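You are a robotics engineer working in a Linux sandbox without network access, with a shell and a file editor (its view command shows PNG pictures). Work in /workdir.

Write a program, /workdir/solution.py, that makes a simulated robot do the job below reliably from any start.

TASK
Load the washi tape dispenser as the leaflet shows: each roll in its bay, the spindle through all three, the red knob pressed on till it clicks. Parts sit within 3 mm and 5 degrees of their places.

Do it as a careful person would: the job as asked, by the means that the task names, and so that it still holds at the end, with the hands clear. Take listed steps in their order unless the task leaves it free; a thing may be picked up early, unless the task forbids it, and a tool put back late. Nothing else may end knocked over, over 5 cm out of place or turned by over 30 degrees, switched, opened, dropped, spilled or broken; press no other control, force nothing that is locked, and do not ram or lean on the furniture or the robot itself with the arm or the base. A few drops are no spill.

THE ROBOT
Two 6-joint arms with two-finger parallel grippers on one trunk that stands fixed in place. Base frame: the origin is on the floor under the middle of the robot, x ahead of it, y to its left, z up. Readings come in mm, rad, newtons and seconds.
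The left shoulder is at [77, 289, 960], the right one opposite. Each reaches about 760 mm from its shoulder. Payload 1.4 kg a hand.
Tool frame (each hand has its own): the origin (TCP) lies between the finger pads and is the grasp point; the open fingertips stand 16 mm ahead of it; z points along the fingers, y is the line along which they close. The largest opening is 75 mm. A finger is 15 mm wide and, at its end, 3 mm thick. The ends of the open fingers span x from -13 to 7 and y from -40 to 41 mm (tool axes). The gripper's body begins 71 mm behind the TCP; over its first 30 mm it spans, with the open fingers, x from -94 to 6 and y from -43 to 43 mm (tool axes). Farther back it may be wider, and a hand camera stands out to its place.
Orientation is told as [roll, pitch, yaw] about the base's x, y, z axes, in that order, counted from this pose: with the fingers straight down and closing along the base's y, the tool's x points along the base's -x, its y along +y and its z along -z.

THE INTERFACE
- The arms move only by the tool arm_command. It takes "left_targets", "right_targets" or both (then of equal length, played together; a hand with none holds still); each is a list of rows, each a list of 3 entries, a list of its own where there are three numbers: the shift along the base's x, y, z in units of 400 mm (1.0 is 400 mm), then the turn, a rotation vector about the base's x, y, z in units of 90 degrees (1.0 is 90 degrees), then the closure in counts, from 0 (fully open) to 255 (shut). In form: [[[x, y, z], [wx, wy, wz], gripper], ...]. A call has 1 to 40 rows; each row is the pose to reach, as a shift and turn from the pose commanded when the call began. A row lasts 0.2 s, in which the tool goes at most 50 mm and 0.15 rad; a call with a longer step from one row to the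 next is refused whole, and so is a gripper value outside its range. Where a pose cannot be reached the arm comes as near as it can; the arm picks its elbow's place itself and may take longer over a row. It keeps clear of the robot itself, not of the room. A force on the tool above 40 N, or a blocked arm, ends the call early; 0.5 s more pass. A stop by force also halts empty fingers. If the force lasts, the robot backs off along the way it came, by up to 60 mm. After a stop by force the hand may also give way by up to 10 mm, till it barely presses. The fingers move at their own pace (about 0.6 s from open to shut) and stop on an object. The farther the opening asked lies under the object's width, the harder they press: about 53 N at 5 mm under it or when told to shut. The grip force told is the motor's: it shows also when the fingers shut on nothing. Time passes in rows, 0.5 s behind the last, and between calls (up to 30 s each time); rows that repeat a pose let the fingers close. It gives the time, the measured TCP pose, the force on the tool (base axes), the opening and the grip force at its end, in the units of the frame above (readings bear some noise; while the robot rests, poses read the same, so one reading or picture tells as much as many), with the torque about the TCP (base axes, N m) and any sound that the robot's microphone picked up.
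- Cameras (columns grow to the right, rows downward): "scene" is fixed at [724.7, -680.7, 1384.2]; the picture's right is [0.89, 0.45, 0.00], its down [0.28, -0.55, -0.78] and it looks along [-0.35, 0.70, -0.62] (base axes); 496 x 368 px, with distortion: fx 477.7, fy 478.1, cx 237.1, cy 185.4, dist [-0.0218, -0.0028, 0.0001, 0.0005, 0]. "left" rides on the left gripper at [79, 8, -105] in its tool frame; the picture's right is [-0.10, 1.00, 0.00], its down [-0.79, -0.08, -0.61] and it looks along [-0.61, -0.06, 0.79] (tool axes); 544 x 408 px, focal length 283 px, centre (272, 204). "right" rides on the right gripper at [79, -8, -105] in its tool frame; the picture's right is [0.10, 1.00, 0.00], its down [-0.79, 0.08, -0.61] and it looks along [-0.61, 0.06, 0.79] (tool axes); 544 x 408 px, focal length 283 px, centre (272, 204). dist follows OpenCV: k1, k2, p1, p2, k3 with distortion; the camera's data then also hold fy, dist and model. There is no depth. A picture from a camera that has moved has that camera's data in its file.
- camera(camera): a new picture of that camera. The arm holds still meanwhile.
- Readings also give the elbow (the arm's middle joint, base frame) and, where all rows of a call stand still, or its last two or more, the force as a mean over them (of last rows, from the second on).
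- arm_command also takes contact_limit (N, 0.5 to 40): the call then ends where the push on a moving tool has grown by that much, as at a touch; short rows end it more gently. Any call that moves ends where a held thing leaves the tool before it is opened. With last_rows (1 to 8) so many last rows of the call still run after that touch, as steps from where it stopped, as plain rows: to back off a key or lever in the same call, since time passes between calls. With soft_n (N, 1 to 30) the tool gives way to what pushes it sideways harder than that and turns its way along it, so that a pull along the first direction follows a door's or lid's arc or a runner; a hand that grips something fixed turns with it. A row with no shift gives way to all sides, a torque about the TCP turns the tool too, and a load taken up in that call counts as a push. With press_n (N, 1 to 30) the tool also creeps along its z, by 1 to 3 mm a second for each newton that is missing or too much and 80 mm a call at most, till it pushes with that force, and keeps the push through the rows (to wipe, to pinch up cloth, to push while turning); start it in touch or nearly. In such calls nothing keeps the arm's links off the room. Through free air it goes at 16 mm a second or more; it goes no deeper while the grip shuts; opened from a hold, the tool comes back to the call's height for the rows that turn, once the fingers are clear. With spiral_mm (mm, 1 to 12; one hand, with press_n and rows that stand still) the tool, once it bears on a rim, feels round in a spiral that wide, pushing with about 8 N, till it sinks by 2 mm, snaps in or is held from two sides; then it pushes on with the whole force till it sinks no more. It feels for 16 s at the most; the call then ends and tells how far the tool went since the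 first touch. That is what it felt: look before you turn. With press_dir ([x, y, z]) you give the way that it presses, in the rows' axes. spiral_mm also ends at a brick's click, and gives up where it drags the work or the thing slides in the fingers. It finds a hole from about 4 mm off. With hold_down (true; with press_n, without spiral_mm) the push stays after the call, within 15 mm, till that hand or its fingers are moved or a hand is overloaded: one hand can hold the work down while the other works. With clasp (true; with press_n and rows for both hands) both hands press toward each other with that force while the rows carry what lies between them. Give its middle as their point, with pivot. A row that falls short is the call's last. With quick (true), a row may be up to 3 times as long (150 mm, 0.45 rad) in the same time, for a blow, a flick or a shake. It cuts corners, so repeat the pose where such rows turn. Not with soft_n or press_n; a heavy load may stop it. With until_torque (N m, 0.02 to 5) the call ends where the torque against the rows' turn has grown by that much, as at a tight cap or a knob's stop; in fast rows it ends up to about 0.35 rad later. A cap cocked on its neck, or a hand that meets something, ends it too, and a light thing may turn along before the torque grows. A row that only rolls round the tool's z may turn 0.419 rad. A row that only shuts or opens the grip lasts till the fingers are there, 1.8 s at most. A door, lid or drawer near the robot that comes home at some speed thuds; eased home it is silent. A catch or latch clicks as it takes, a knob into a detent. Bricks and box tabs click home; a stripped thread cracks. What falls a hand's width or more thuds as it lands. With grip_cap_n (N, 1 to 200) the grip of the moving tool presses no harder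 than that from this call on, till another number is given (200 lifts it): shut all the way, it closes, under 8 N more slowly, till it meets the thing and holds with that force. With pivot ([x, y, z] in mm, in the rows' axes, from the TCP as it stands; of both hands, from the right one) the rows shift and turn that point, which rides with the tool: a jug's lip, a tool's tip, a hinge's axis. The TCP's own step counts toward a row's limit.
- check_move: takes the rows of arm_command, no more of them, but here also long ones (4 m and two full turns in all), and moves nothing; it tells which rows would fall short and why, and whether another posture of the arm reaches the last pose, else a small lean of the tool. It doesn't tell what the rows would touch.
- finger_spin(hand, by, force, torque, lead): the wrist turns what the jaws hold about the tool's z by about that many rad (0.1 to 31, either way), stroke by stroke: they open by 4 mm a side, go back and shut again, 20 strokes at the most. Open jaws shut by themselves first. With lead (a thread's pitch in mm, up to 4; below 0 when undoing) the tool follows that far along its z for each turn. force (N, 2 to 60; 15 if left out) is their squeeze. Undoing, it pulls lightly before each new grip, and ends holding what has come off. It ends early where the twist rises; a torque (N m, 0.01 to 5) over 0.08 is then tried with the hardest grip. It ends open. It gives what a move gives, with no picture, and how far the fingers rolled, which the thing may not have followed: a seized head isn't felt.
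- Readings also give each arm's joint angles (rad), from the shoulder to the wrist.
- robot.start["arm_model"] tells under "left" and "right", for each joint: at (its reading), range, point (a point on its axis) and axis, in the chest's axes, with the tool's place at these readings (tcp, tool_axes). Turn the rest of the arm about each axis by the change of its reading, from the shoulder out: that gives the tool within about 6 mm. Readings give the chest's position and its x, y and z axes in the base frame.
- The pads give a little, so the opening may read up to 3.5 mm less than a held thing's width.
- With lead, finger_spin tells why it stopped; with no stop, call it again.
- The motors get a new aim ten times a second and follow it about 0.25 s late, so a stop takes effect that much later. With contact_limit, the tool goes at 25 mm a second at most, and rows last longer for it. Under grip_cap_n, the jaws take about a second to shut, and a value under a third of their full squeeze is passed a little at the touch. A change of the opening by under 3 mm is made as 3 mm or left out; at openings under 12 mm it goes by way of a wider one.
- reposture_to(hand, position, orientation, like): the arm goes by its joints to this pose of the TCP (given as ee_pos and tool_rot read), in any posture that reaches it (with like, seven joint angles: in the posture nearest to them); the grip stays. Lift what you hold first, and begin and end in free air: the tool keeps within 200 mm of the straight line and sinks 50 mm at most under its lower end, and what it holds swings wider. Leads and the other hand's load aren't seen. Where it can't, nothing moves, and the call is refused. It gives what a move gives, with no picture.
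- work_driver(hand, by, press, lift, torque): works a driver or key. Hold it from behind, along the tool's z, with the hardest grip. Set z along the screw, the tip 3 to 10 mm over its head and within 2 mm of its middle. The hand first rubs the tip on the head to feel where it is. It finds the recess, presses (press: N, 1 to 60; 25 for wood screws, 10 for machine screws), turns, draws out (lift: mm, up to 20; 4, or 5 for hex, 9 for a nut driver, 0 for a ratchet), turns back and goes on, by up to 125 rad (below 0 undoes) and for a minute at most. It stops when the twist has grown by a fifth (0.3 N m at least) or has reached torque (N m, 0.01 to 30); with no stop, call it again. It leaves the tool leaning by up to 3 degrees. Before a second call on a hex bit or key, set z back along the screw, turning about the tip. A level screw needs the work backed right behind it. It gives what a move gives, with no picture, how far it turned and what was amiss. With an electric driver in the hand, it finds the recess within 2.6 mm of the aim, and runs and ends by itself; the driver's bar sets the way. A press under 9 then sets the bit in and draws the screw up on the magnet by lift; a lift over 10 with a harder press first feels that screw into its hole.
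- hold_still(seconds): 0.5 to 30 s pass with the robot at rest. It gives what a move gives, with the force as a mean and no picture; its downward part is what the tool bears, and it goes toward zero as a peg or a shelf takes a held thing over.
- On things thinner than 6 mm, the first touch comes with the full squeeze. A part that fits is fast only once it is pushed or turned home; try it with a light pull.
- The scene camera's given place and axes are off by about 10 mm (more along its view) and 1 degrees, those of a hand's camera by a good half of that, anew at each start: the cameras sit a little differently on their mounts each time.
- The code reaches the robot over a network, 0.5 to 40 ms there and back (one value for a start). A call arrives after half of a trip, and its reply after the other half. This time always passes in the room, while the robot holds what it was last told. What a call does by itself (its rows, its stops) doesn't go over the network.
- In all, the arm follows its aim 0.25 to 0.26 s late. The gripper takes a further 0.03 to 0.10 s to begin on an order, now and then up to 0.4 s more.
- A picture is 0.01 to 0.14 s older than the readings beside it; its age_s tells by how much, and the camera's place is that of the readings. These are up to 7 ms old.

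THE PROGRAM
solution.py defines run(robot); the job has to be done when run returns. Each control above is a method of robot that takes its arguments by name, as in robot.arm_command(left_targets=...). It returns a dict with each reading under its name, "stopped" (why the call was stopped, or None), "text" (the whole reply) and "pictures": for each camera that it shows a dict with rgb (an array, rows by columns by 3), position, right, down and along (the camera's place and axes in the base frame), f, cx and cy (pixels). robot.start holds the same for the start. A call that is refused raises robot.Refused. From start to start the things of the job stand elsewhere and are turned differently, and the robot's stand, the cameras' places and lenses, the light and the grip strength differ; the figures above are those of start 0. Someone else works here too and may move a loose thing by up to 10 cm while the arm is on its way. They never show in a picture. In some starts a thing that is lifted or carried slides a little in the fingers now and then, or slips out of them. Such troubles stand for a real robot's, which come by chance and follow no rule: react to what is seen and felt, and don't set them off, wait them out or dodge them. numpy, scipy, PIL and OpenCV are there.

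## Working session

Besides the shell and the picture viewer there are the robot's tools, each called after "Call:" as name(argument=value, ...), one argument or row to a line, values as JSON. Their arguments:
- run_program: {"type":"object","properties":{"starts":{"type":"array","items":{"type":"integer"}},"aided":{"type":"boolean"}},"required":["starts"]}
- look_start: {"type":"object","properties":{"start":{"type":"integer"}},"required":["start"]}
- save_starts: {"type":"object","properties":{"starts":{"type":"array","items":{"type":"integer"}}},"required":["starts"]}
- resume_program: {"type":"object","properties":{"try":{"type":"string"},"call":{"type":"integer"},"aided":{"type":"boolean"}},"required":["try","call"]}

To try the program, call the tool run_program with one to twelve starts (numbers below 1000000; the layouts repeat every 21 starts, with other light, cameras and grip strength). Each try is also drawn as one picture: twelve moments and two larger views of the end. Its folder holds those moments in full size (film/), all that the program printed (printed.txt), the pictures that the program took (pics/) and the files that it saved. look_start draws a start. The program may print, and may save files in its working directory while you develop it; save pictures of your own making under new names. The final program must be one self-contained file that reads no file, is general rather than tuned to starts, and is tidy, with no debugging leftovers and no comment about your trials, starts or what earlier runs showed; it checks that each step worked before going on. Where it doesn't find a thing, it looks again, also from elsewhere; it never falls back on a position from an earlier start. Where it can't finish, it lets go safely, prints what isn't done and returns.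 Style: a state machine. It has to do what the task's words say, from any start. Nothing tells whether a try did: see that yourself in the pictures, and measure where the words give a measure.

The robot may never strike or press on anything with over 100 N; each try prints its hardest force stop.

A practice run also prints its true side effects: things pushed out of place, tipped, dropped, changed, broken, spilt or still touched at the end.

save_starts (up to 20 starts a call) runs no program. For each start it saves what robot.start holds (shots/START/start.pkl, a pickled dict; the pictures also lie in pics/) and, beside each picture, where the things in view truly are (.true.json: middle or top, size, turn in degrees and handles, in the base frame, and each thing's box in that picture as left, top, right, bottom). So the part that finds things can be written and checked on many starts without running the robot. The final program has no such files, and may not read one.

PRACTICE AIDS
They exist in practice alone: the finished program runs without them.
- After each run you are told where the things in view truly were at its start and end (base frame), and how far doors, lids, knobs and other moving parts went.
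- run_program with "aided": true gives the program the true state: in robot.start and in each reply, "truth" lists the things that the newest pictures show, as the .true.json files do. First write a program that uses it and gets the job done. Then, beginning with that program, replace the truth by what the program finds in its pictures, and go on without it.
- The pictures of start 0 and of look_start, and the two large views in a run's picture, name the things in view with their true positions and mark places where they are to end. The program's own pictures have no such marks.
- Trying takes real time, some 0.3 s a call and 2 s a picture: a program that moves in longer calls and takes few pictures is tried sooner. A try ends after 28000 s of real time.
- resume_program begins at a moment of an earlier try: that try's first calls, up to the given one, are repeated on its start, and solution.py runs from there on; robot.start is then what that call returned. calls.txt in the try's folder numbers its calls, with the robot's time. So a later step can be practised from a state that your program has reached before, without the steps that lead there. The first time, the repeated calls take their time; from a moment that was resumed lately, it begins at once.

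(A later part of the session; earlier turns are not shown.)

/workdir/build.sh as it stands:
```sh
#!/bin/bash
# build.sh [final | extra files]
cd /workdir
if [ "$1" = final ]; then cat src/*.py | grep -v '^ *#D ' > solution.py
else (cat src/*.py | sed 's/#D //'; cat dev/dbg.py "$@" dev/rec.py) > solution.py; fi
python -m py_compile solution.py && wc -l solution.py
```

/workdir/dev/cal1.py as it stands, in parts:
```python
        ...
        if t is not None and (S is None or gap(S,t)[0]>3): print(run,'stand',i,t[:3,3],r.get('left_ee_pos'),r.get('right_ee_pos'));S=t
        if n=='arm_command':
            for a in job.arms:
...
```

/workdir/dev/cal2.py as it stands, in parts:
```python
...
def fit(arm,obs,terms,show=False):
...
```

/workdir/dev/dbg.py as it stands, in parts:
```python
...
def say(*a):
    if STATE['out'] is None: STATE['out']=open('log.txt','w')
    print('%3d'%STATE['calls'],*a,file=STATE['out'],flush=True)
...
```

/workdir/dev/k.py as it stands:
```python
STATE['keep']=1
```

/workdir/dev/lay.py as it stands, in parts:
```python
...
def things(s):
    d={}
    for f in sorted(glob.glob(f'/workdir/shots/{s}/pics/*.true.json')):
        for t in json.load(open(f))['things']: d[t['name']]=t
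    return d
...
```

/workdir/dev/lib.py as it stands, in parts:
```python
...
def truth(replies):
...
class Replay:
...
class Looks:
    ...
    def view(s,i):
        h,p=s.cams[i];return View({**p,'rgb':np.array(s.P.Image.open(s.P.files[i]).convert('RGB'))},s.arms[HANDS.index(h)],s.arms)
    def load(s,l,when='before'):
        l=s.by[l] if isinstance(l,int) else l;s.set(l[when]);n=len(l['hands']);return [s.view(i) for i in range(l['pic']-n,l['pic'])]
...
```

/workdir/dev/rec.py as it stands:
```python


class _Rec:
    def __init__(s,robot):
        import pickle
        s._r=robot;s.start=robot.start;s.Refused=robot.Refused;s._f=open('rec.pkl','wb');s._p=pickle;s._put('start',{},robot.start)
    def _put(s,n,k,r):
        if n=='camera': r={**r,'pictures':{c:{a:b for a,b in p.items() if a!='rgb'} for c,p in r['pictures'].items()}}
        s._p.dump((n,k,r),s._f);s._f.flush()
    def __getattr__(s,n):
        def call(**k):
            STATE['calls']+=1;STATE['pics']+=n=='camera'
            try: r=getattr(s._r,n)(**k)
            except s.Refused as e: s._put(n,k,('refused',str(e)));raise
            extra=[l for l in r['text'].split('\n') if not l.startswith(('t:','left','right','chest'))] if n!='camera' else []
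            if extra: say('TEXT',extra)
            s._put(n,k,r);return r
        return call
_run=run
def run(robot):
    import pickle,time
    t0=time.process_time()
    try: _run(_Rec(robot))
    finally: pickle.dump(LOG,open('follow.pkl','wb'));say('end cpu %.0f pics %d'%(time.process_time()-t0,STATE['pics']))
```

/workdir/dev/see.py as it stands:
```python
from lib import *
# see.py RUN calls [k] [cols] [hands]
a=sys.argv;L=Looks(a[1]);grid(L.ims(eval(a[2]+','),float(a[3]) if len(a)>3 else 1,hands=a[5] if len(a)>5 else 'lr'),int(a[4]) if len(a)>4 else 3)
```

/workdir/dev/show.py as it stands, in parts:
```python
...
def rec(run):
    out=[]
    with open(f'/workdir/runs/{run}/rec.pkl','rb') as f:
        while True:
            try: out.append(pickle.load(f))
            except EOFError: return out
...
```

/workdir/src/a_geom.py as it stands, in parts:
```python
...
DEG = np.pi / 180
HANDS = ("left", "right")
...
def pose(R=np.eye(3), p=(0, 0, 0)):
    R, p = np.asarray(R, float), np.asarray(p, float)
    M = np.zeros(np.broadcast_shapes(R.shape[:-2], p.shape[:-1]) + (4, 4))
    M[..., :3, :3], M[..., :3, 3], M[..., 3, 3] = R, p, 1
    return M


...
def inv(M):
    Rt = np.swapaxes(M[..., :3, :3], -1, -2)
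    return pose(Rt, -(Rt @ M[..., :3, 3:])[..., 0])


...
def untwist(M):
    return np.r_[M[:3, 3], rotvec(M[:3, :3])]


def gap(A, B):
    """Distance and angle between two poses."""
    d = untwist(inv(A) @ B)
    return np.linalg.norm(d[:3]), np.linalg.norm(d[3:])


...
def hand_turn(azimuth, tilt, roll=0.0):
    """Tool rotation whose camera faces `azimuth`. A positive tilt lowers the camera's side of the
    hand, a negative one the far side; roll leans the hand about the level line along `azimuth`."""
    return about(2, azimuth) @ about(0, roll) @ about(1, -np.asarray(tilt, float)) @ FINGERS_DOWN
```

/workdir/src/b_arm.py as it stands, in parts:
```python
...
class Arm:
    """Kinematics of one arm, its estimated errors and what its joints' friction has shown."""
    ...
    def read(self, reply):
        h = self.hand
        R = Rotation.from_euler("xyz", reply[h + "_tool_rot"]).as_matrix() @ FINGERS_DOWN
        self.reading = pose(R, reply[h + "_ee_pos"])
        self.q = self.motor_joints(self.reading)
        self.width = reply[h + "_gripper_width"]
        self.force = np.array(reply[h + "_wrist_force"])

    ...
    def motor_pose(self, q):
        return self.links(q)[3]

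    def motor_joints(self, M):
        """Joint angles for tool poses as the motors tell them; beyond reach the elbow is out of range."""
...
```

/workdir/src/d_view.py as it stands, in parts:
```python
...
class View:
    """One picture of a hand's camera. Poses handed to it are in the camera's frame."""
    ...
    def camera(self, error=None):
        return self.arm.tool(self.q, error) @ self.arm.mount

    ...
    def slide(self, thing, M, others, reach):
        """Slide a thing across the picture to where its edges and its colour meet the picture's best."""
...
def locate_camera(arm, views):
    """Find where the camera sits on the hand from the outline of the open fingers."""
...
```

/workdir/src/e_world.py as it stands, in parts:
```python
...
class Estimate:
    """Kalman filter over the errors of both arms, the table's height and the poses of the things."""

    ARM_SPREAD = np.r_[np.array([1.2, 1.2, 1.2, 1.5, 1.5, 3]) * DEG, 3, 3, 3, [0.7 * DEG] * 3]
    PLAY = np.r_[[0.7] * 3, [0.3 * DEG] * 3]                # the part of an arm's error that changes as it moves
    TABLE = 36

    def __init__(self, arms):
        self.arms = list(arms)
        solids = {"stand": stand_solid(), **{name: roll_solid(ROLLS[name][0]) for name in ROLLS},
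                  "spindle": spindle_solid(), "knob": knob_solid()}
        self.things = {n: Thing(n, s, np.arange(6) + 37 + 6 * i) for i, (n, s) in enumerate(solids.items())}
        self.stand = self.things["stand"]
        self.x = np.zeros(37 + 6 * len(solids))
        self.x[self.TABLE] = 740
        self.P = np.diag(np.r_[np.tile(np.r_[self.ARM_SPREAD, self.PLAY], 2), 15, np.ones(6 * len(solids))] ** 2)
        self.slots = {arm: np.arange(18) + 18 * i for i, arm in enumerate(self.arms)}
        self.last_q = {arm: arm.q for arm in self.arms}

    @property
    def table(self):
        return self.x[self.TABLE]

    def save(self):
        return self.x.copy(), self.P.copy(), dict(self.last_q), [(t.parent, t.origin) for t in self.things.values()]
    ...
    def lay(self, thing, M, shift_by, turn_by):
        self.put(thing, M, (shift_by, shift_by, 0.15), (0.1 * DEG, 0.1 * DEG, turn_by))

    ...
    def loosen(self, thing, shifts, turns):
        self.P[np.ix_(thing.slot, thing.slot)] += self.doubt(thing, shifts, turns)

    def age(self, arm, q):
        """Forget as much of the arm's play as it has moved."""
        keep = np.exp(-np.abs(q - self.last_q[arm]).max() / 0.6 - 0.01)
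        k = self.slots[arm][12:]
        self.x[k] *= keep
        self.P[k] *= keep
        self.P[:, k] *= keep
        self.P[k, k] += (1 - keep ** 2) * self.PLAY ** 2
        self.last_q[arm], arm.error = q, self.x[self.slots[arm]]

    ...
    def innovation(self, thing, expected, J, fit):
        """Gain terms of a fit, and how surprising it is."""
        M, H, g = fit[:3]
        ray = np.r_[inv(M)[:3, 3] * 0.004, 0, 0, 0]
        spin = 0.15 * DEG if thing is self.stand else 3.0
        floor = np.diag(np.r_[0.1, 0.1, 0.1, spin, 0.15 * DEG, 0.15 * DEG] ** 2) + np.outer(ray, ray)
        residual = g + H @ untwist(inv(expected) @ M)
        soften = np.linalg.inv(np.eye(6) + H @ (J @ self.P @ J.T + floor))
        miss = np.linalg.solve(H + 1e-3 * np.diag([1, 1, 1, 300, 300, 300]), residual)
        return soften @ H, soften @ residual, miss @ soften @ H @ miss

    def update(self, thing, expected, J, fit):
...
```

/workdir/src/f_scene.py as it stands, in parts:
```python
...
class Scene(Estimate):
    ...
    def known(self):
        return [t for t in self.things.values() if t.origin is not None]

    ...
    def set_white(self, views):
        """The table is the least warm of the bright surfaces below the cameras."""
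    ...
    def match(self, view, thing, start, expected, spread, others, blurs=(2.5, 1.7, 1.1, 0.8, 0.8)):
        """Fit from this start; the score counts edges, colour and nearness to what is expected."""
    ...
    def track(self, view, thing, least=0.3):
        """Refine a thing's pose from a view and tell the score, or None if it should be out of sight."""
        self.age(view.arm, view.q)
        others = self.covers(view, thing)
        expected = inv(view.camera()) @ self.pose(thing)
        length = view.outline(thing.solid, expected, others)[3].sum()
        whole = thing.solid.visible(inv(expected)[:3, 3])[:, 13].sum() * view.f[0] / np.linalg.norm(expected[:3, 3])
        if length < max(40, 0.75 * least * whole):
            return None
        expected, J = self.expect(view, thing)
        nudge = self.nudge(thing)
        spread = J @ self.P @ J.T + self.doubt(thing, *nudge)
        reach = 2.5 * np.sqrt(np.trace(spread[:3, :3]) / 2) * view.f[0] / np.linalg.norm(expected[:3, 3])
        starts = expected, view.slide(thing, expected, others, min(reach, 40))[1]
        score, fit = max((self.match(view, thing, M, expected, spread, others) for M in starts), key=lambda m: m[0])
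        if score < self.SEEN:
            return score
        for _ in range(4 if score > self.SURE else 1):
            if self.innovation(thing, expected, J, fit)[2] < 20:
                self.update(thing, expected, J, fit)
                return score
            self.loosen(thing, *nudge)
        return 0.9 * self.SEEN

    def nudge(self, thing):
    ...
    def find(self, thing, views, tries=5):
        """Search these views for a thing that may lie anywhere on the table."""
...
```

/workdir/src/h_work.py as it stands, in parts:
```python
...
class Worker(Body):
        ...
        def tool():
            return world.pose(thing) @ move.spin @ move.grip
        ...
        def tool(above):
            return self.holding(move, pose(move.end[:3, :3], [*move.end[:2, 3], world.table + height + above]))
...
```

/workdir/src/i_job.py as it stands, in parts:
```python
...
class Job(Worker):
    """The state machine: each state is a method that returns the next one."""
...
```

```bash
cd /workdir && ls start0/pics shots 2>/dev/null | head -40; cat dev/show.py; cat runs/009_start18/log.txt | grep -v ' pic ' | head -150
```

```text
shots:
0
1
10
11
12
13
14
15
16
17
18
19
2
20
21
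22
23
24
25
26
27
28
29
3
30
31
32
33
34
35
36
37
38
39
4
5
6
7
8
import pickle,sys,numpy as np,cv2
from PIL import Image
def grid(ims,n,path='/workdir/v/a.png'):
    ims=list(ims)
    while len(ims)%n: ims.append(np.zeros_like(ims[0]))
    Image.fromarray(np.vstack([np.hstack(ims[i:i+n]) for i in range(0,len(ims),n)])).save(path)
def log(run):
    import glob
    return pickle.load(open(glob.glob(f'/workdir/runs/{run}*/log.pkl' if 'start' not in run else f'/workdir/runs/{run}/log.pkl')[0],'rb'))
def zoom(im,x0,y0,w,h,k=4,g=0.6,ticks=True):
    c=(255*(im[y0:y0+h,x0:x0+w]/255.)**g).astype(np.uint8)
    z=cv2.resize(c,None,fx=k,fy=k,interpolation=cv2.INTER_CUBIC)
    if ticks:
        for x in range((x0+19)//20*20,x0+w,20):
            X=int((x-x0+.5)*k);cv2.line(z,(X,0),(X,8),(0,255,255),1);cv2.putText(z,str(x),(X-12,20),0,.4,(0,255,255),1)
        for y in range((y0+19)//20*20,y0+h,20):
            Y=int((y-y0+.5)*k);cv2.line(z,(0,Y),(8,Y),(0,255,255),1);cv2.putText(z,str(y),(10,Y+4),0,.4,(0,255,255),1)
    return z
def rec(run):
    out=[]
    with open(f'/workdir/runs/{run}/rec.pkl','rb') as f:
        while True:
            try: out.append(pickle.load(f))
            except EOFError: return out
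def pics(run):
    return [(k['camera'],r['pictures'][k['camera']]) for n,k,r in rec(run) if n=='camera']
  0 == STATE survey
  9 == STATE choose
  9 world sta(545,-6,736|-43) tea(373,43,747|90) pin(390,158,744|178) yel(423,-54,749|128) spi(552,-192,760|114) kno(342,115,745|-87) table 736.7
  9 goal [480.  80.] -50.0 3.9026565050324273 []
  9 == STATE shift stand right 1.7
  9 go left 1 2.0
 10 go right 1 2.0
 14   glide right 0 miss 1.3 [ 0.7  0.8 -0.7]
 16   glide right 0 miss 3.5 [2.  1.6 2.3]
 17   glide right 1 miss 2.3 [-0.1  0.2  2.2]
 18   glide right 2 miss 2.5 [0.7 0.  2.4]
 19   glide right 3 miss 1.1 [-0.8  0.1  0.6]
 21   glide right 0 miss 1.8 [ 0.9 -0.4  1.5]
 22   glide right 1 miss 2.4 [0.9 0.3 2.2]
 23   glide right 2 miss 1.8 [0.1 0.6 1.7]
 24   glide right 3 miss 1.3 [-1.1  0.3  0.6]
 25 clasp stand 11.8 [ 0.1  1.  -0.8 -0.1  0.1  0.1]
 27   glide right 0 miss 6.6 [1.6 2.  6.1]
 28 go right 1 2.0
 32   glide right 0 miss 1.7 [1.  1.2 0.6]
 33   glide right 1 miss 0.7 [ 0.6 -0.4  0. ]
 35   glide right 0 miss 1.9 [-0.   0.1 -1.9]
 38   glide right 0 miss 11.0 [-5.2 -3.  -9.1]
 39 == STATE choose
 39 world sta(479,79,735|-50) tea(382,49,746|75) pin(398,164,743|121) yel(431,-47,748|137) spi(563,-183,759|115) kno(352,120,744|-70) table 735.7
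 39 goal [480.  80.] -50.0 4.1007690893096225 []
 39 == STATE load teal left 1.4
 39 go right 1 2.0
 40 go left 1 2.0
 44   glide left 0 miss 1.1 [ 1.   0.3 -0.3]
 46   glide left 0 miss 0.8 [ 0.1  0.3 -0.6]
 48 clasp teal 46.6 [ 0.2 -0.2  0.7 -0.  -0.3 -0.3]
 49   glide left 0 miss 2.4 [-0.8 -0.4  2.2]
 50 go left 3 1.6
 51 go right 1 2.0
 55   glide left 0 miss 1.4 [-0.8  0.4 -1.1]
 57 bring teal [-24.   9.  73.] off [0.9 0.8 0.5 0.4] in hand [ 1.1  0.7  0.8  0.1 -0.5  0. ]
 58   glide left 0 miss 1.8 [1.4 0.3 1. ]
 59   glide left 1 miss 0.5 [-0.4 -0.   0.1]
 61 bring teal [-26.   9.  59.] off [ 0.4 -0.5  0.3  0.4] in hand [ 1.2  0.7  0.7 -0.  -0.7 -0. ]
 62   glide left 0 miss 4.6 [ 1.6  0.4 -4.3]
 64 before release [-0.1 -0.4  7. ]
 66   glide left 0 miss 2.5 [ 1.1 -1.3  1.8]
 68 seated teal [-0.3 -0.   0.2] [57.   0.8  0.3]
 68 == STATE choose
 68 world sta(479,79,737|-50) tea(469,105,780|-49) pin(399,164,745|161) yel(432,-47,750|142) spi(564,-183,761|115) kno(352,119,746|-36) table 737.7
 68 == STATE load pink left 1.3
 68 go right 1 2.0
 69 go left 2 2.0
 73   glide left 0 miss 2.2 [-0.6 -0.9 -2. ]
 74   glide left 1 miss 0.5 [-0.1  0.4  0. ]
 76   glide left 0 miss 2.3 [-0.9  2.  -0.6]
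 77   glide left 1 miss 1.1 [0.6 0.8 0.3]
 79 clasp pink 46.4 [ 1.1 -0.7  0.7 -0.  -0.1  0. ]
 80   glide left 0 miss 1.4 [ 1.3 -0.5  0.2]
 81 go left 3 1.0
 82 go right 1 2.0
 86   glide left 0 miss 1.3 [ 0.9 -0.2  0.9]
 88 bring pink [-2.5  9.  73. ] off [-0.8 -0.  -1.2  0.2] in hand [ 1.7  1.5  0.2  0.2 -0.7  0.1]
 89   glide left 0 miss 1.2 [-0.6 -0.7 -0.7]
 90   glide left 1 miss 0.4 [0.3 0.1 0.3]
 92 bring pink [-2.5  9.  59. ] off [ 0.1 -1.1 -0.4  0.2] in hand [ 1.8  1.5 -0.   0.3 -0.7  0.2]
 93   glide left 0 miss 1.1 [-0.7  0.5 -0.5]
 95 before release [0.8 0.9 2.6]
 97   glide left 0 miss 10.2 [ 4.2 -3.2  8.6]
 99 seated pink [ 0.3 -0.1  0.2] [57.  -0.3  0.2]
 99 == STATE choose
 99 world sta(480,79,737|-50) tea(469,105,780|-49) pin(485,86,780|-50) yel(433,-47,750|141) spi(564,-182,761|115) kno(352,120,746|85) table 737.2
 99 == STATE load yellow left 1.5
 99 go right 1 2.0
100 go left 2 2.0
104   glide left 0 miss 1.2 [-0.5  0.9 -0.6]
106   glide left 0 miss 1.3 [ 0.7 -0.3 -1. ]
108 clasp yellow 46.6 [-0.2  0.6  1.2  0.1  0.   0.1]
109   glide left 0 miss 3.7 [-0.5  0.3  3.7]
110 go left 3 1.0
111 go right 1 2.0
115   glide left 0 miss 3.3 [ 1.4 -1.4  2.6]
116   glide left 1 miss 3.6 [-2.   0.6 -2.9]
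117   glide left 2 miss 1.7 [-0.8  1.2  0.9]
118   glide left 3 miss 2.3 [-0.5  1.1 -2. ]
120 bring yellow [21.5  9.  73. ] off [1.1 0.2 2.  0.5] in hand [ 0.5  1.9 -0.3 -0.4 -0.8 -0.2]
121   glide left 0 miss 1.2 [ 0.3 -0.9  0.5]
122   glide left 1 miss 0.9 [-0.1  0.5 -0.7]
123   glide left 2 miss 1.3 [-0.8 -0.2 -1. ]
124   glide left 3 miss 0.9 [-0.2  0.4 -0.8]
126 bring yellow [23.5  9.  59. ] off [0.2 0.5 0.5 0.3] in hand [ 0.6  1.8 -0.4 -0.3 -0.9 -0.2]
127   glide left 0 miss 1.2 [-1.   0.3  0.1]
129 == STATE search
131   glide left 0 miss 1.4 [-1.2  0.1 -0.3]
131 go left 3 0.6
134   glide right 0 miss 2.5 [-2.5 -0.1 -0.3]
134 go right 1 2.0
141 search stand [4.8 6.2 4.9 5.7]
141 search yellow [0]
141 search spindle [0.  5.8 6.4 6.4]
141 search knob [5.9 8.4 0.  8.4]
141 == STATE choose
141 world sta(480,79,737|-50) tea(469,105,780|-50) pin(485,86,780|-50) yel(527,84,761|127) spi(564,-183,761|115) kno(352,119,746|98) table 737.2
141 == STATE shift knob left 1.7
141 go right 1 2.0
142 go left 1 2.0
146   glide left 0 miss 1.5 [ 0.2 -0.6  1.3]
148   glide left 0 miss 0.9 [ 0.7  0.1 -0.5]
150 clasp knob 26.6 [-0.4 -0.4  0.6  0.1 -0.2 -0. ]
151   glide left 0 miss 0.8 [ 0.3 -0.5  0.6]
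152 go left 1 2.0
156   glide left 0 miss 0.9 [-0.7  0.5  0.2]
158   glide left 0 miss 3.0 [-2.5  1.6  0.1]
160   glide left 0 miss 1.4 [-0.8  1.   0.5]
161 == STATE choose
161 world sta(480,78,737|-50) tea(469,105,780|-50) pin(485,86,780|-50) yel(527,83,761|127) spi(564,-183,761|115) kno(361,118,746|-142) table 737.3
161 == STATE shift knob left 1.7
162 go left 1 2.0
166   glide left 0 miss 1.3 [-0.5 -1.1 -0.3]
168   glide left 0 miss 1.0 [-1.  -0.2 -0.3]
170 clasp knob 26.6 [ 0.8  0.5  0.3 -0.3  0.   0.1]
171   glide left 0 miss 0.9 [ 0.7  0.6 -0.2]
172 go left 1 2.0
176   glide left 0 miss 1.3 [1.  0.6 0.4]
178   glide left 0 miss 1.1 [-0.4  0.2 -1. ]
180   glide left 0 miss 0.9 [0.7 0.4 0.5]
181 == STATE choose
181 world sta(480,79,737|-50) tea(469,105,780|-50) pin(485,86,781|-50) yel(519,77,761|129) spi(564,-182,761|115) kno(359,118,746|100) table 737.7
181 == STATE shift knob left 1.7
182 go left 1 2.0
186   glide left 0 miss 0.6 [-0.1  0.3 -0.5]
188   glide left 0 miss 0.6 [ 0.5 -0.3  0.2]
190 clasp knob 26.8 [-0.5 -0.1 -0.3  0.1  0.2  0.2]
191   glide left 0 miss 2.6 [-0.5 -0.2  2.5]
192 go left 1 2.0
196   glide left 0 miss 1.2 [1.1 0.3 0.2]
198   glide left 0 miss 2.0 [-1.2  1.1 -1.2]
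200   glide left 0 miss 1.7 [ 0.9 -0.7 -1.2]
201 == STATE choose
201 world sta(480,78,738|-50) tea(469,105,781|-50) pin(485,86,781|-50) yel(519,77,761|129) spi(564,-183,761|115) kno(361,119,746|-60) table 737.9
201 == STATE shift knob left 1.7
202 go left 1 2.0
206   glide left 0 miss 1.7 [ 1.2 -1.2  0.2]
208   glide left 0 miss 1.1 [-0.4  0.4 -0.9]
210 clasp knob 26.6 [ 0.3 -0.6  0.9 -0.1 -0.   0. ]
211   glide left 0 miss 2.1 [-1.7  1.2  0.5]
212 go left 1 2.0
216   glide left 0 miss 0.8 [-0.3  0.3  0.7]
218   glide left 0 miss 1.7 [ 0.7 -1.4 -0.6]
220   glide left 0 miss 2.1 [ 1.6 -1.3 -0.5]
221 == STATE choose
221 world sta(480,79,738|-50) tea(469,105,781|-50) pin(485,86,781|-50) yel(519,77,761|129) spi(564,-182,761|115) kno(359,121,746|178) table 737.9
221 == STATE shift knob left 1.7
222 go left 1 2.0
```

View /workdir/start0/pics/000_scene.png

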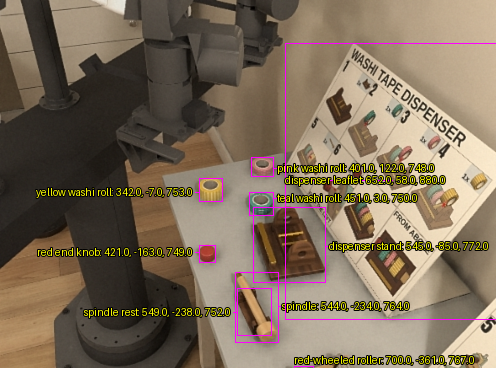

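```bash
cd /workdir/dev && export OMP_NUM_THREADS=1 OPENBLAS_NUM_THREADS=1 && cat > cal3.py <<'E'
from cal2 import *
for run in['011_start18','011_start9','011_start4','011_start12']:
    out,mounts=pickle.load(open(f'cal_{run}.pkl','rb'));st=rec(run)[0][2]
    for h,m in zip(HANDS,mounts):
        arm=Arm(st,h);arm.mount=m;obs=[o for o in out if o['hand']==h and o['score']>.55];txt,x,e=fit(arm,obs,['wide'])
        err=np.r_[x[:6],x[6:9]+x[12:15],x[9:12],np.zeros(6)]
        s=''
        for q in (arm.q,arm.motor_joints(pose(hand_turn(0,0),(450,arm.side*50,780))),arm.motor_joints(pose(hand_turn(0,0.7),(550,arm.side*50,780)))):
            s+=str(arm.tool(q,err)[:3,3]-arm.motor_pose(q)[:3,3])
        print(run,h[0],txt,x[:6]*57,err[6:9],err[9:12]*57,s)
E
python cal3.py
```

```text
011_start18 l   133(3.4,0.95) [ 0.28  0.36  0.48  1.74  0.1  -0.18] [11.25  4.08  3.56] [ 0.27 -0.39 -0.22] [1.51 7.71 0.63][0.73 8.22 0.24][ 1.03  7.43 -4.92]
011_start18 r    95(2.3,0.61) [ 0.5  -0.01  0.45 -2.69  2.86  5.5 ] [-11.78  -0.51   2.75] [-0.69 -0.01  0.03] [-0.28  6.3   0.32][-1.74  4.83 -0.89][-4.29  4.75  7.74]
011_start9 l   116(2.1,0.45) [ 0.29  0.83 -0.09 -0.81  2.24 -3.19] [-2.44 -5.77  5.73] [ 0.12 -0.78  0.02] [ 0.51 -1.88 -1.97][ 0.32 -0.33 -2.14][-0.85 -0.4   2.24]
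011_start9 r    86(1.6,0.36) [0.23 0.47 0.04 3.86 0.87 0.51] [15.57  0.33  0.35] [-0.04 -0.15  0.17] [ 2.04 -9.34  0.12][ 0.52 -9.08 -0.58][  1.52  -8.1  -10.11]
011_start4 l   115(2.5,0.39) [-0.39  0.53  0.17  1.3  -0.42 -3.67] [ 5.67 -1.39  1.02] [ 0.5  -0.45  0.06] [-0.77  3.21 -1.6 ][-0.42  6.72 -2.43][ 0.08  7.46 -6.41]
011_start4 r   104(1.9,0.53) [ 0.29  0.07 -0.21  0.1  -0.45 -0.83] [-0.19 -4.97 -2.03] [-0.48  0.23  0.14] [ 0.58 -1.28  0.73][-1.48 -2.17 -0.97][-1.17 -1.26 -1.74]
011_start12 l    85(1.9,0.30) [-0.61  0.29  0.23 -2.68 -2.14 -0.82] [-10.81   5.68   2.52] [ 0.7  -0.19  0.16] [-5.68 -6.66  0.17][-3.44  0.1  -0.85][-4.12  1.69  3.42]
011_start12 r    83(1.6,0.41) [ 0.41  0.42  0.45 -1.14  1.22 -0.97] [-1.8   0.34  4.89] [-0.41 -0.32  0.08] [1.02 0.37 1.26][-0.94  0.01 -1.1 ][-2.13  0.31  1.91]
```

```bash
cd /workdir && python - <<'E'
import re
p='src/e_world.py';s=open(p).read()
s=s.replace('''    ARM_SPREAD = np.r_[np.array([1.2, 1.2, 1.2, 1.5, 1.5, 3]) * DEG, 3, 3, 3, [0.7 * DEG] * 3]
    PLAY = np.r_[[0.7] * 3, [0.3 * DEG] * 3]                # the part of an arm's error that changes as it moves
''','''    ARM_SPREAD = np.r_[np.array([0.7, 0.7, 0.7, 2.5, 2, 3]) * DEG, 15, 8, 8, [0.6 * DEG] * 3]
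    TIP_SPREAD = np.array([3.5, 8, 3.0])                    # of the fingertips' place as the arms stand at first
    PLAY = np.r_[[1.1] * 3, [0.4 * DEG] * 3]                # the part of an arm's error that changes as it moves
''')
s=s.replace('''        self.last_q = {arm: arm.q for arm in self.arms}

''','''        self.last_q = {arm: arm.q for arm in self.arms}
        for arm, k in self.slots.items():
            J = np.array([(arm.tool(error=e) - arm.tool())[:3, 3] / 1e-6 for e in 1e-6 * np.eye(18)]).T
            P = self.P[np.ix_(k, k)]
            self.P[np.ix_(k, k)] = np.linalg.inv(np.linalg.inv(P) + J.T @ np.diag(self.TIP_SPREAD ** -2) @ J)

''')
s=s.replace('''    def age(self, arm, q):''','''    def loosen_arm(self, arm):
        k = self.slots[arm]
        self.P[k, k] += np.r_[0.1 * self.ARM_SPREAD, 1.5 * self.PLAY] ** 2

    def age(self, arm, q):''')
s=s.replace('''        ray = np.r_[inv(M)[:3, 3] * 0.004, 0, 0, 0]
        spin = 0.15 * DEG if thing is self.stand else 3.0
        floor = np.diag(np.r_[0.1, 0.1, 0.1, spin, 0.15 * DEG, 0.15 * DEG] ** 2) + np.outer(ray, ray)
''','''        ray = np.r_[inv(M)[:3, 3] * 0.005, 0, 0, 0]
        spin = 0.2 * DEG if thing is self.stand else 3.0
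        floor = np.diag(np.r_[[np.linalg.norm(ray) / 5] * 3, spin, 0.2 * DEG, 0.2 * DEG] ** 2) + np.outer(ray, ray)
''')
open(p,'w').write(s)
p='src/f_scene.py';s=open(p).read()
s=s.replace('''        if score < self.SEEN:
            return score
        for _ in range(4 if score > self.SURE else 1):
            if self.innovation(thing, expected, J, fit)[2] < 20:
                self.update(thing, expected, J, fit)
                return score
            self.loosen(thing, *nudge)
        return 0.9 * self.SEEN
''','''        if score < self.SURE + 0.1 and thing.parent is None:
            wide = self.cast_about(view, thing, expected, 9 * spread, others)
            if wide[0] > max(self.SURE, score + 0.1):
                score, fit = wide
        if score < self.SEEN:
            return score
        for _ in range(6 if score > self.SURE else 1):
            if self.innovation(thing, expected, J, fit)[2] < 20:
                self.update(thing, expected, J, fit)
                return score
            #D say('    loosen',thing.name,view.arm.hand,untwist(inv(expected)@fit[0])*[1,1,1,57,57,57])
            self.loosen(thing, *nudge)
            self.loosen_arm(view.arm)
        return 0.9 * self.SEEN

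    def cast_about(self, view, thing, expected, spread, others):
        """The best fit a little way off what is expected, also nearer or farther."""
        far = np.linalg.norm(expected[:3, 3])
        slid = [view.slide(thing, pose(p=expected[:3, 3] * d / far) @ expected, others, 16 * view.f[0] / far)
                for d in (-16, -8, 0, 8, 16)]
        return max((self.match(view, thing, M, expected, spread, others, (4, 3, 2, 1.3, 0.8, 0.8))
                    for _, M in sorted(slid, key=lambda s: -s[0])[:2]), key=lambda m: m[0])
''')
open(p,'w').write(s)
E
cd dev; export OMP_NUM_THREADS=1 OPENBLAS_NUM_THREADS=1; cat > cal4.py <<'E'
# sequential tracking on the calibration runs with the present filter
from lib import *
STATE['out']=open(os.devnull,'w') if len(sys.argv)<3 else sys.stdout
for run in sys.argv[1].split(','):
    P=Replay(run);job=Job(P);t0=time.time()
    class Stop(Exception):pass
    w=job.world;V=[];k=0;sc=[];pe=[];S=None
    for i,(n,kk,r) in enumerate(P.R):
        if n=='arm_command':
            for a in job.arms: a.read(r)
        if n!='camera': continue
        h=kk['camera'];arm=job.arms[HANDS.index(h)]
        v=View({**r['pictures'][h],'rgb':np.array(P.Image.open(P.files[k]).convert('RGB'))},arm,job.arms);k+=1
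        if k<=6: V.append(v)
        if k==6:
            for arm in job.arms: locate_camera(arm,[v for v in V if v.arm is arm])
            w.set_white(V);w.find(w.stand,V)
            for t in w.things.values():
                if t.origin is None: w.find(t,V)
            print(run,[t.name for t in w.known()],'%.0fs'%(time.time()-t0))
        if k>6:
            w.age(arm,v.q);ex=inv(v.camera())@w.pose(w.stand);s=w.track(v,w.stand)
            if s is not None and s<.3 and sum(x<.3 for x in sc[-1:])>0: w.stand.origin=None;w.find(w.stand,[v]) or w.lay(w.stand,truth([r])['stand'],5,.1)
            if s is not None: sc.append(s);pe.append(gap(ex,inv(v.camera())@w.pose(w.stand))[0])
    print((np.array(sc)*10).round().astype(int));print(np.array(pe).round().astype(int),'%.0fs'%(time.time()-t0))
E
(python cal4.py 011_start18,011_start9 > /tmp/a.txt &  python cal4.py 011_start4,011_start12 > /tmp/b.txt; wait); cat /tmp/a.txt /tmp/b.txt
```

```text
011_start18 ['stand', 'teal', 'pink', 'yellow', 'spindle', 'knob'] 15s
[ 6  6  6  1 -1  6  4  6  5  6  7  6  7  6  6  7  6  6  7  6  6  6  7  7  7  7  6  8  8  7  7  6  6]
[ 5  2  3  0 96  1  1  3  1  1  2  1  2  2  1  1  2  2  6  5  2  1  1  1  1  1  2  3  1  1  3  2  1] 25s
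011_start9 ['stand', 'teal', 'pink', 'yellow', 'spindle', 'knob'] 13s
[7 7 7 7 7 7 7 7 7 7 7 7 7 7 7 7 7 7 7 7 7 7 7 7 7 7 7 7 7 7 7 7 7 7 7 8]
[4 1 3 2 2 2 2 1 0 2 1 1 2 3 1 2 2 2 8 1 1 2 1 1 2 1 1 1 1 1 1 1 0 1 0 1] 21s
011_start4 ['stand', 'teal', 'pink', 'yellow', 'spindle', 'knob'] 12s
[7 7 7 7 7 8 7 7 7 8 7 6 8 7 8 7 7 7 7 7 7 7 7 7 7 7 8 7 7 7 7 7 7 8 7 7]
[6 1 2 2 1 2 2 1 0 1 1 2 1 1 1 1 1 2 9 1 1 1 0 0 1 1 2 1 1 1 2 0 0 2 1 3] 21s
011_start12 ['stand', 'teal', 'pink', 'yellow', 'spindle', 'knob'] 11s
[8 8 8 8 8 7 7 8 8 7 7 7 8 7 8 8 8 8 7 7 7 8 8 7 6 7 7 7 7 8 8 7 7 8 8 7]
[9 1 1 1 1 2 2 2 1 2 2 2 1 1 2 1 1 2 7 2 1 2 1 0 1 1 1 1 0 1 1 1 1 2 1 1] 18s
```

```bash
cd /workdir && ./build.sh dev/k.py
```

```text
1771 solution.py
```

Call:
run_program(
  starts=[18,4],
  aided=true,
)

```text
start 18: the program ran to its end; ended at 269 s after 155 calls; force stops 0; side effects: washi yellow is still touched; picture: runs/012_start18/film.png
truly, at the start (base frame, mm): dispenser stand middle [554.0, -10.0, 772.0], turned -44.0 degrees; teal washi roll middle [384.0, 41.0, 750.0], turned -157.0 degrees; pink washi roll middle [403.0, 155.0, 748.0], turned -46.0 degrees; yellow washi roll middle [431.0, -56.0, 753.0], turned 168.0 degrees; spindle middle [535.0, -142.0, 764.0], turned -66.0 degrees; red end knob middle [356.0, 112.0, 749.0], turned -22.0 degrees; spindle rest middle [538.0, -148.0, 752.0], turned -66.0 degrees; dispenser leaflet middle [652.0, 129.0, 880.0], turned -45.0 degrees
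truly, at the end (base frame, mm): dispenser stand middle [537.0, -15.0, 772.0], turned -60.0 degrees; teal washi roll middle [531.0, 13.0, 783.0], turned -150.0 degrees; pink washi roll middle [535.0, -12.0, 790.0], turned 29.0 degrees; yellow washi roll middle [566.0, -13.0, 800.0], turned 102.0 degrees; spindle middle [535.0, -142.0, 764.0], turned -66.0 degrees; red end knob middle [356.0, 112.0, 749.0], turned -22.0 degrees; spindle rest middle [538.0, -148.0, 752.0], turned -66.0 degrees; dispenser leaflet middle [652.0, 129.0, 880.0], turned -45.0 degrees; roller rest middle [716.0, -260.0, 754.0], turned -45.0 degrees; plain fluted roller middle [738.0, -238.0, 767.0], turned 87.0 degrees; red-wheeled roller middle [701.0, -291.0, 767.0], turned 105.0 degrees
something has been moved
stopped in row 14 (left hand): the arm was blocked; the commanded pose is now the measured one
no free way

start 4: the program ran to its end; ended at 279 s after 172 calls; force stops 0; side effects: none; picture: runs/012_start4/film.png
truly, at the start (base frame, mm): dispenser stand middle [557.0, -25.0, 772.0], turned -58.0 degrees; teal washi roll middle [346.0, 5.0, 750.0], turned 155.0 degrees; pink washi roll middle [302.0, 69.0, 748.0], turned 50.0 degrees; yellow washi roll middle [466.0, 107.0, 753.0], turned -58.0 degrees; spindle middle [532.0, -171.0, 764.0], turned -49.0 degrees; red end knob middle [452.0, -65.0, 749.0], turned -117.0 degrees; spindle rest middle [536.0, -176.0, 752.0], turned -49.0 degrees; dispenser leaflet middle [659.0, 119.0, 880.0], turned -45.0 degrees; red-wheeled roller middle [701.0, -291.0, 767.0], turned 105.0 degrees; roller rest middle [716.0, -260.0, 754.0], turned -45.0 degrees; plain fluted roller middle [738.0, -238.0,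 767.0], turned 87.0 degrees
truly, at the end (base frame, mm): dispenser stand middle [501.0, 1.0, 772.0], turned -50.0 degrees; teal washi roll middle [490.0, 28.0, 783.0], turned -140.0 degrees; pink washi roll middle [506.0, 9.0, 783.0], turned 40.0 degrees; yellow washi roll middle [587.0, -3.0, 762.0], turned -143.0 degrees; spindle middle [532.0, -171.0, 764.0], turned -49.0 degrees; red end knob middle [452.0, -65.0, 749.0], turned -117.0 degrees; spindle rest middle [536.0, -176.0, 752.0], turned -49.0 degrees; dispenser leaflet middle [659.0, 119.0, 880.0], turned -45.0 degrees; plain fluted roller middle [738.0, -238.0, 767.0], turned 87.0 degrees; roller rest middle [716.0, -260.0, 754.0], turned -45.0 degrees; red-wheeled roller middle [701.0, -291.0, 767.0], turned 105.0 degrees
stopped in row 15 (left hand): the arm was blocked; the commanded pose is now the measured one
no free way
no free way
```

```bash
cd /workdir; grep -v ' pic ' runs/012_start18/log.txt | tail -48; echo; grep -v ' pic ' runs/012_start4/log.txt | tail -32
```

```text
105   glide left 0 miss 2.0 [-0.2  0.5 -1.9]
107 before release [ 0.5 -0.   4.1]
109   glide left 0 miss 2.7 [ 0.3 -0.2  2.6]
111 seated pink [ 0.4  0.2 -0. ] [57.   0.5 -0. ]
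111 == STATE choose
111 CHECKPOINT choose
111 world sta(537,-19,737|-60) tea(531,8,780|-59) pin(544,-13,780|-59) yel(431,-60,750|142) spi(558,-199,761|114) kno(355,108,746|109) table 737.1
111 == STATE load yellow left 1.5
111 CHECKPOINT load
111 go right 1 1.7
112 go left 2 2.0
116   glide left 0 miss 1.7 [-1.   1.1 -0.7]
118   glide left 0 miss 0.6 [ 0.2 -0.5 -0.3]
120 clasp yellow 46.8 [-0.1  0.6  0.6 -0.1  0.  -0. ]
121   glide left 0 miss 1.8 [-0.   0.7  1.6]
122 go left 3 1.0
123 go right 1 2.0
126     loosen yellow left [ 0.2 -0.5 -1.   0.  -1.1  0.6]
127   glide left 0 miss 16.0 [ -4.5   5.1 -14.3]
128   glide left 1 miss 15.7 [ -4.4   5.3 -14. ]
129   glide left 2 miss 15.6 [ -4.4   6.  -13.6]
130   glide left 3 miss 15.5 [ -5.6   4.6 -13.5]
132 bring yellow [21.5  9.  73. ] off [ 8.1  1.3 14.7  2.4] in hand [ 1.5  0.9  0.5 -0.1 -0.  -0.1]
133   glide left 0 miss 16.4 [ -5.2   5.9 -14.2]
134   glide left 1 miss 16.4 [ -5.4   6.1 -14. ]
135   glide left 2 miss 16.2 [ -5.4   6.  -13.9]
136   glide left 3 miss 15.8 [ -5.3   6.1 -13.4]
138 bring yellow [21.5  9.  73. ] off [ 8.6  1.8 14.4  2.6] in hand [ 1.6  0.8  0.6 -0.2  0.1 -0.1]
139   glide left 0 miss 16.8 [ -6.    6.2 -14.2]
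140   glide left 1 miss 16.9 [ -6.1   6.  -14.4]
141   glide left 2 miss 16.4 [ -6.3   5.7 -13.9]
142   glide left 3 miss 16.6 [ -5.6   7.1 -13.7]
144 bring yellow [21.5  9.  73. ] off [ 9.   1.7 14.3  2.7] in hand [ 1.5  0.8  0.6 -0.1  0.2 -0.1]
145   glide left 0 miss 16.2 [ -6.4   5.5 -13.5]
146   glide left 1 miss 16.4 [ -6.4   6.  -13.6]
147   glide left 2 miss 16.1 [ -6.6   5.7 -13.2]
148   glide left 3 miss 15.9 [ -6.6   5.8 -13. ]
150 bring yellow [21.5  9.  73. ] off [ 9.3  2.4 14.4  3. ] in hand [ 1.5  0.8  0.6 -0.   0.1 -0. ]
151   glide left 0 miss 31.5 [-16.6   6.6 -25.6]
152   glide left 1 miss 30.7 [-17.4   5.8 -24.1]
153 TEXT ['stops so far: 1', 'stopped in row 14 (left hand): the arm was blocked; the commanded pose is now the measured one']
153 == STATE search
153 CHECKPOINT search
154 TEXT ['stops so far: 1']
155 TEXT ['stops so far: 1']
155   glide left 0 miss 84.6 [ 28.2 -26.4  74.3]
155 go left 2 -1.5
155 end cpu 58 pics 66

147   glide left 0 miss 16.8 [ -6.1   6.  -14.3]
148   glide left 1 miss 16.2 [ -6.3   5.8 -13.6]
149   glide left 2 miss 16.3 [ -6.4   5.8 -13.7]
150   glide left 3 miss 16.6 [ -6.    6.7 -13.8]
152 bring yellow [21.5  9.  73. ] off [ 9.4  0.2 14.6  2.9] in hand [ 0.7 -0.6 -0.8 -0.3 -0.8 -0.2]
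153   glide left 0 miss 16.9 [ -6.6   6.1 -14.1]
154   glide left 1 miss 16.9 [ -6.7   6.2 -14. ]
155   glide left 2 miss 16.9 [ -6.7   6.2 -14. ]
156   glide left 3 miss 16.8 [ -7.    6.  -13.8]
158 bring yellow [21.5  9.  73. ] off [10.   0.8 14.8  3.2] in hand [ 0.8 -0.6 -0.8 -0.2 -0.9 -0.1]
159   glide left 0 miss 17.5 [ -6.8   7.  -14.3]
160   glide left 1 miss 17.1 [ -6.7   6.9 -13.8]
161   glide left 2 miss 17.2 [ -6.9   7.  -13.8]
162   glide left 3 miss 17.4 [ -7.1   6.9 -14. ]
164 bring yellow [21.5  9.  73. ] off [10.4  0.9 14.8  3.1] in hand [ 0.8 -0.6 -0.7 -0.1 -0.9 -0.1]
165   glide left 0 miss 30.5 [-11.6   8.2 -26.7]
166   glide left 1 miss 30.9 [-14.6   7.6 -25.8]
167   glide left 2 miss 31.6 [-16.6   7.1 -25.6]
168 TEXT ['stops so far: 1', 'stopped in row 15 (left hand): the arm was blocked; the commanded pose is now the measured one']
168 == STATE search
168 CHECKPOINT search
169 TEXT ['stops so far: 1']
170 TEXT ['stops so far: 1']
170   glide left 0 miss 86.0 [ 29.6 -30.5  73.7]
170 go left 2 -1.6
170 == STATE search
170 CHECKPOINT search
171 TEXT ['stops so far: 1']
172 TEXT ['stops so far: 1']
172   glide left 0 miss 75.4 [ 33.  -28.8  60.3]
172 go left 3 -2.0
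172 end cpu 47 pics 64
```

```bash
cd /workdir/dev && export OMP_NUM_THREADS=1 OPENBLAS_NUM_THREADS=1 && python see.py 012_start18 126,132 1 2; grep -v ' pic ' ../runs/012_start18/log.txt | head -75 | grep -v CHECKP | grep -v glide
```

```text
  0 == STATE survey
  9     loosen stand left [22.  -2.6  5.7 -1.5 -1.3 -0.7]
  9 find stand 0.61 [528.  12. 740.] [ 0.8 -0.6  0. ]; 0.66 [562. -23. 740.] [ 0.7 -0.7  0. ]; 0.66 [529.  -3. 740.] [ 0.8 -0.6  0. ];
  9 find teal 0.61 [381.  39. 746.] [ 0.  0. -1.];
  9 find pink 0.55 [400. 154. 743.] [ 0. -0. -1.];
  9 find yellow 0.58 [430. -60. 748.] [ 0. -0. -1.];
  9     loosen spindle right [-3.2 -0.5 -0.3 -0.5 -0.1  6.5]
  9 find spindle 0.61 [ 558. -203.  758.] [-0.4  0.9  0. ]; 0.56 [ 565. -202.  748.] [-0.3  0.9 -0.1]; 0.42 [ 521. -115.  748.] [ 0.5 -0.9 -0.1]; 0.43 [ 513. -107.  758.] [ 0.5 -0.9  0. ];
  9 find knob 0.63 [353. 110. 743.] [ 0. -0. -1.]; 0.49 [353. 110. 743.] [ 0. -0.  1.];
  9 == STATE choose
  9 world sta(552,-15,734|-44) tea(381,37,744|85) pin(401,153,742|169) yel(430,-60,747|132) spi(557,-201,758|113) kno(351,109,743|-53) table 734.1
  9 goal [540. -20.] -59.99999999999999 4.09254050023855 []
  9 == STATE shift stand right 1.7
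  9 go left 1 2.0
 10 go right 1 2.0
 13     loosen stand left [-49.9  -1.3  -1.   -0.1   0.6   2.5]
 13     loosen stand left [-49.9  -1.3  -1.   -0.1   0.6   2.5]
 13     loosen stand left [-49.9  -1.3  -1.   -0.1   0.6   2.5]
 13     loosen stand left [-49.9  -1.3  -1.   -0.1   0.6   2.5]
 13     loosen stand left [-49.9  -1.3  -1.   -0.1   0.6   2.5]
 13     loosen stand left [-49.9  -1.3  -1.   -0.1   0.6   2.5]
 13 == STATE search
 15 go left 1 1.1
 18 go right 1 2.0
 25     loosen stand left [-30.7   4.1   0.9   0.2   0.3   0.2]
 25     loosen stand left [-30.7   4.1   0.9   0.2   0.3   0.2]
 25 search stand [2.8 3.4 7.  6.9]
 25 search teal [5.9 6.9 4.7 6.8]
 25 search pink [5.6 6.1 0.  6.1]
 25 search yellow [5.3 6.4 5.4 6.7]
 25 search spindle [0.  6.1 6.5 6.3]
 25 search knob [5.8 7.8 0.  8.1]
 25 == STATE choose
 25 world sta(518,20,734|-41) tea(382,38,745|67) pin(401,154,742|149) yel(430,-60,747|148) spi(558,-198,758|114) kno(353,111,743|-14) table 734.9
 25 goal [540. -20.] -59.99999999999999 4.027143741572867 []
 25 == STATE shift stand left 1.7
 25 go right 1 2.0
 26 go left 1 2.0
 36 clasp stand 11.8 [-0.  -0.8  0.5 -0.1  0.1  0. ]
 39 go left 1 2.0
 50 == STATE choose
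 50 world sta(537,-19,735|-60) tea(383,37,746|69) pin(402,152,743|-147) yel(431,-60,749|129) spi(560,-199,759|114) kno(354,109,744|-5) table 736.0
 50 goal [540. -20.] -59.99999999999999 4.115227565171766 []
 50 == STATE load teal left 2.2
 51 go left 1 2.0
 59 clasp teal 46.6 [ 0.2  0.5  0.1 -0.1 -0.1 -0.3]
 61 go left 3 1.6
 62 go right 1 2.0
 71 bring teal [-24.   9.  73.] off [0.8 1.  1.3 1.1] in hand [ 0.3  1.   0.5 -0.   0.7 -0. ]
```

View /workdir/v/a.png

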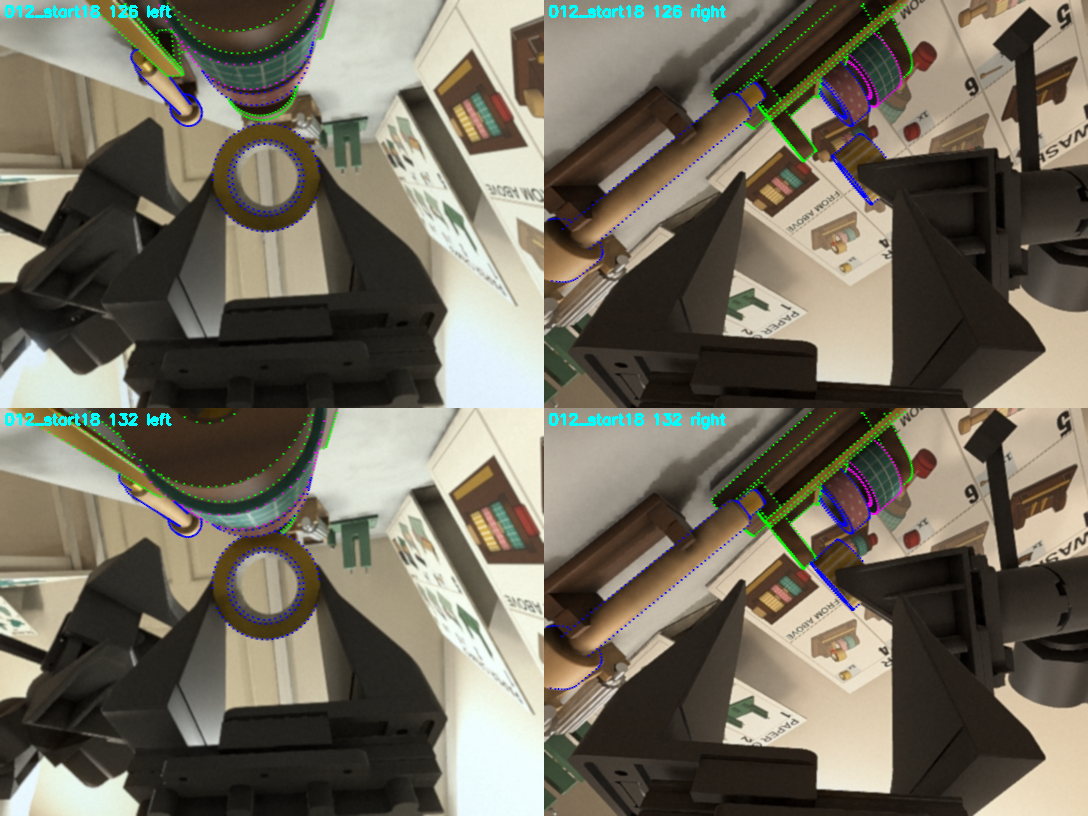

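```bash
cd /workdir/dev && export OMP_NUM_THREADS=1 OPENBLAS_NUM_THREADS=1 && cat > /tmp/q.py <<'E'
import sys;sys.path.insert(0,'/workdir/dev')
from lib import *
np.set_printoptions(precision=2)
R=rec('012_start18')
for i in (122,123,124,127,128,133,151,153):
    n,k,r=R[i]
    if n=='arm_command': print(i,r['left_ee_pos'],r['left_tool_rot'],r['left_wrist_force'],r['left_wrist_torque'],r['left_joint angles'],r['left_elbow'],'R',r['right_ee_pos'],r['right_tool_rot'])
print(R[127][2]['text'])
print(Arm(R[0][2],'left').limits.T)
E
python /tmp/q.py; ls ../runs/012_start18/film
```

```text
123 [548.6, -28.6, 853.0] [0.035, -1.045, -1.056] [2.4, -0.7, 0.1] [0.01, -0.02, -0.01] [0.49, 0.773, 0.0, 1.595, -0.208, 1.122, -0.304] [240.0, 204.0, 1149.0] R [292.8, -294.3, 997.7] [0.042, -0.281, 0.86]
124 [548.5, -28.4, 852.6] [0.035, -1.044, -1.054] [1.3, 0.0, 0.0] [0.04, 0.02, -0.02] [0.489, 0.773, 0.0, 1.597, -0.208, 1.122, -0.304] [240.0, 204.0, 1149.0] R [499.3, -109.4, 819.9] [1.084, -0.688, -0.283]
127 [553.7, -36.4, 841.4] [0.077, -1.091, -1.124] [0.2, 0.6, 2.1] [0.01, 0.04, 0.01] [0.489, 0.826, 0.0, 1.592, -0.3, 1.089, -0.314] [248.9, 198.9, 1139.0] R [499.4, -109.2, 820.0] [1.084, -0.688, -0.283]
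128 [553.6, -36.6, 841.1] [0.077, -1.087, -1.124] [-0.6, 1.0, 2.6] [-0.03, 0.03, -0.01] [0.49, 0.826, 0.0, 1.588, -0.295, 1.091, -0.316] [248.9, 198.9, 1139.0] R [499.5, -109.1, 820.1] [1.084, -0.688, -0.283]
133 [555.0, -35.6, 840.3] [0.077, -1.089, -1.127] [-1.4, 0.9, 4.2] [-0.01, 0.03, -0.01] [0.487, 0.829, 0.0, 1.587, -0.295, 1.086, -0.319] [250.0, 200.0, 1138.1] R [499.8, -109.1, 820.4] [1.086, -0.689, -0.283]
151 [566.8, -37.1, 835.9] [0.15, -1.117, -1.172] [-0.5, 0.9, 10.3] [-0.07, 0.11, 0.0] [0.485, 0.866, 0.0, 1.571, -0.361, 1.108, -0.316] [255.9, 197.2, 1131.0] R [500.7, -109.0, 821.1] [1.086, -0.691, -0.283]
153 [571.6, -38.6, 843.4] [0.229, -1.148, -1.239] [0.0, -0.1, 0.3] [-0.02, -0.05, 0.01] [0.485, 0.862, 0.0, 1.58, -0.408, 1.112, -0.319] [255.0, 196.9, 1132.1] R [500.7, -109.0, 821.3] [1.086, -0.691, -0.284]
t: 221.7
left_ee_pos: [553.7, -36.4, 841.4]
left_tool_rot: [0.077, -1.091, -1.124]
left_wrist_force: [0.2, 0.6, 2.1]
left_wrist_torque: [0.01, 0.04, 0.01]
left_gripper_width: 46.6
left_finger_force: 56.5
left_joint angles: [0.489, 0.826, 0.0, 1.592, -0.3, 1.089, -0.314]
left_elbow: [248.9, 198.9, 1139.0]
right_ee_pos: [499.4, -109.2, 820.0]
right_tool_rot: [1.084, -0.688, -0.283]
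right_wrist_force: [-0.1, 0.2, 0.1]
right_wrist_torque: [-0.01, 0.03, 0.0]
right_gripper_width: 74.5
right_finger_force: 0.1
right_joint angles: [0.14, 0.709, 0.0, 2.126, -0.745, 0.817, 0.449]
right_elbow: [250.0, -272.8, 1160.1]
left joints allow a turn about the tool's z of: [1.745, -2.443]
chest position: [0.0, 0.2, 960.0]
chest axes: [[1.0, 0.0, 0.0], [0.0, 1.0, 0.0], [0.0, 0.0, 1.0]]
[[-2.58 -1.54  0.03 -1.54  0.03 -2.06]
 [ 3.02  2.06  3.05  1.54  3.11  2.06]]
00_0s.png
01_34s.png
02_49s.png
03_75s.png
04_87s.png
05_107s.png
06_122s.png
07_146s.png
08_171s.png
09_204s.png
10_233s.png
11_269s.png
```

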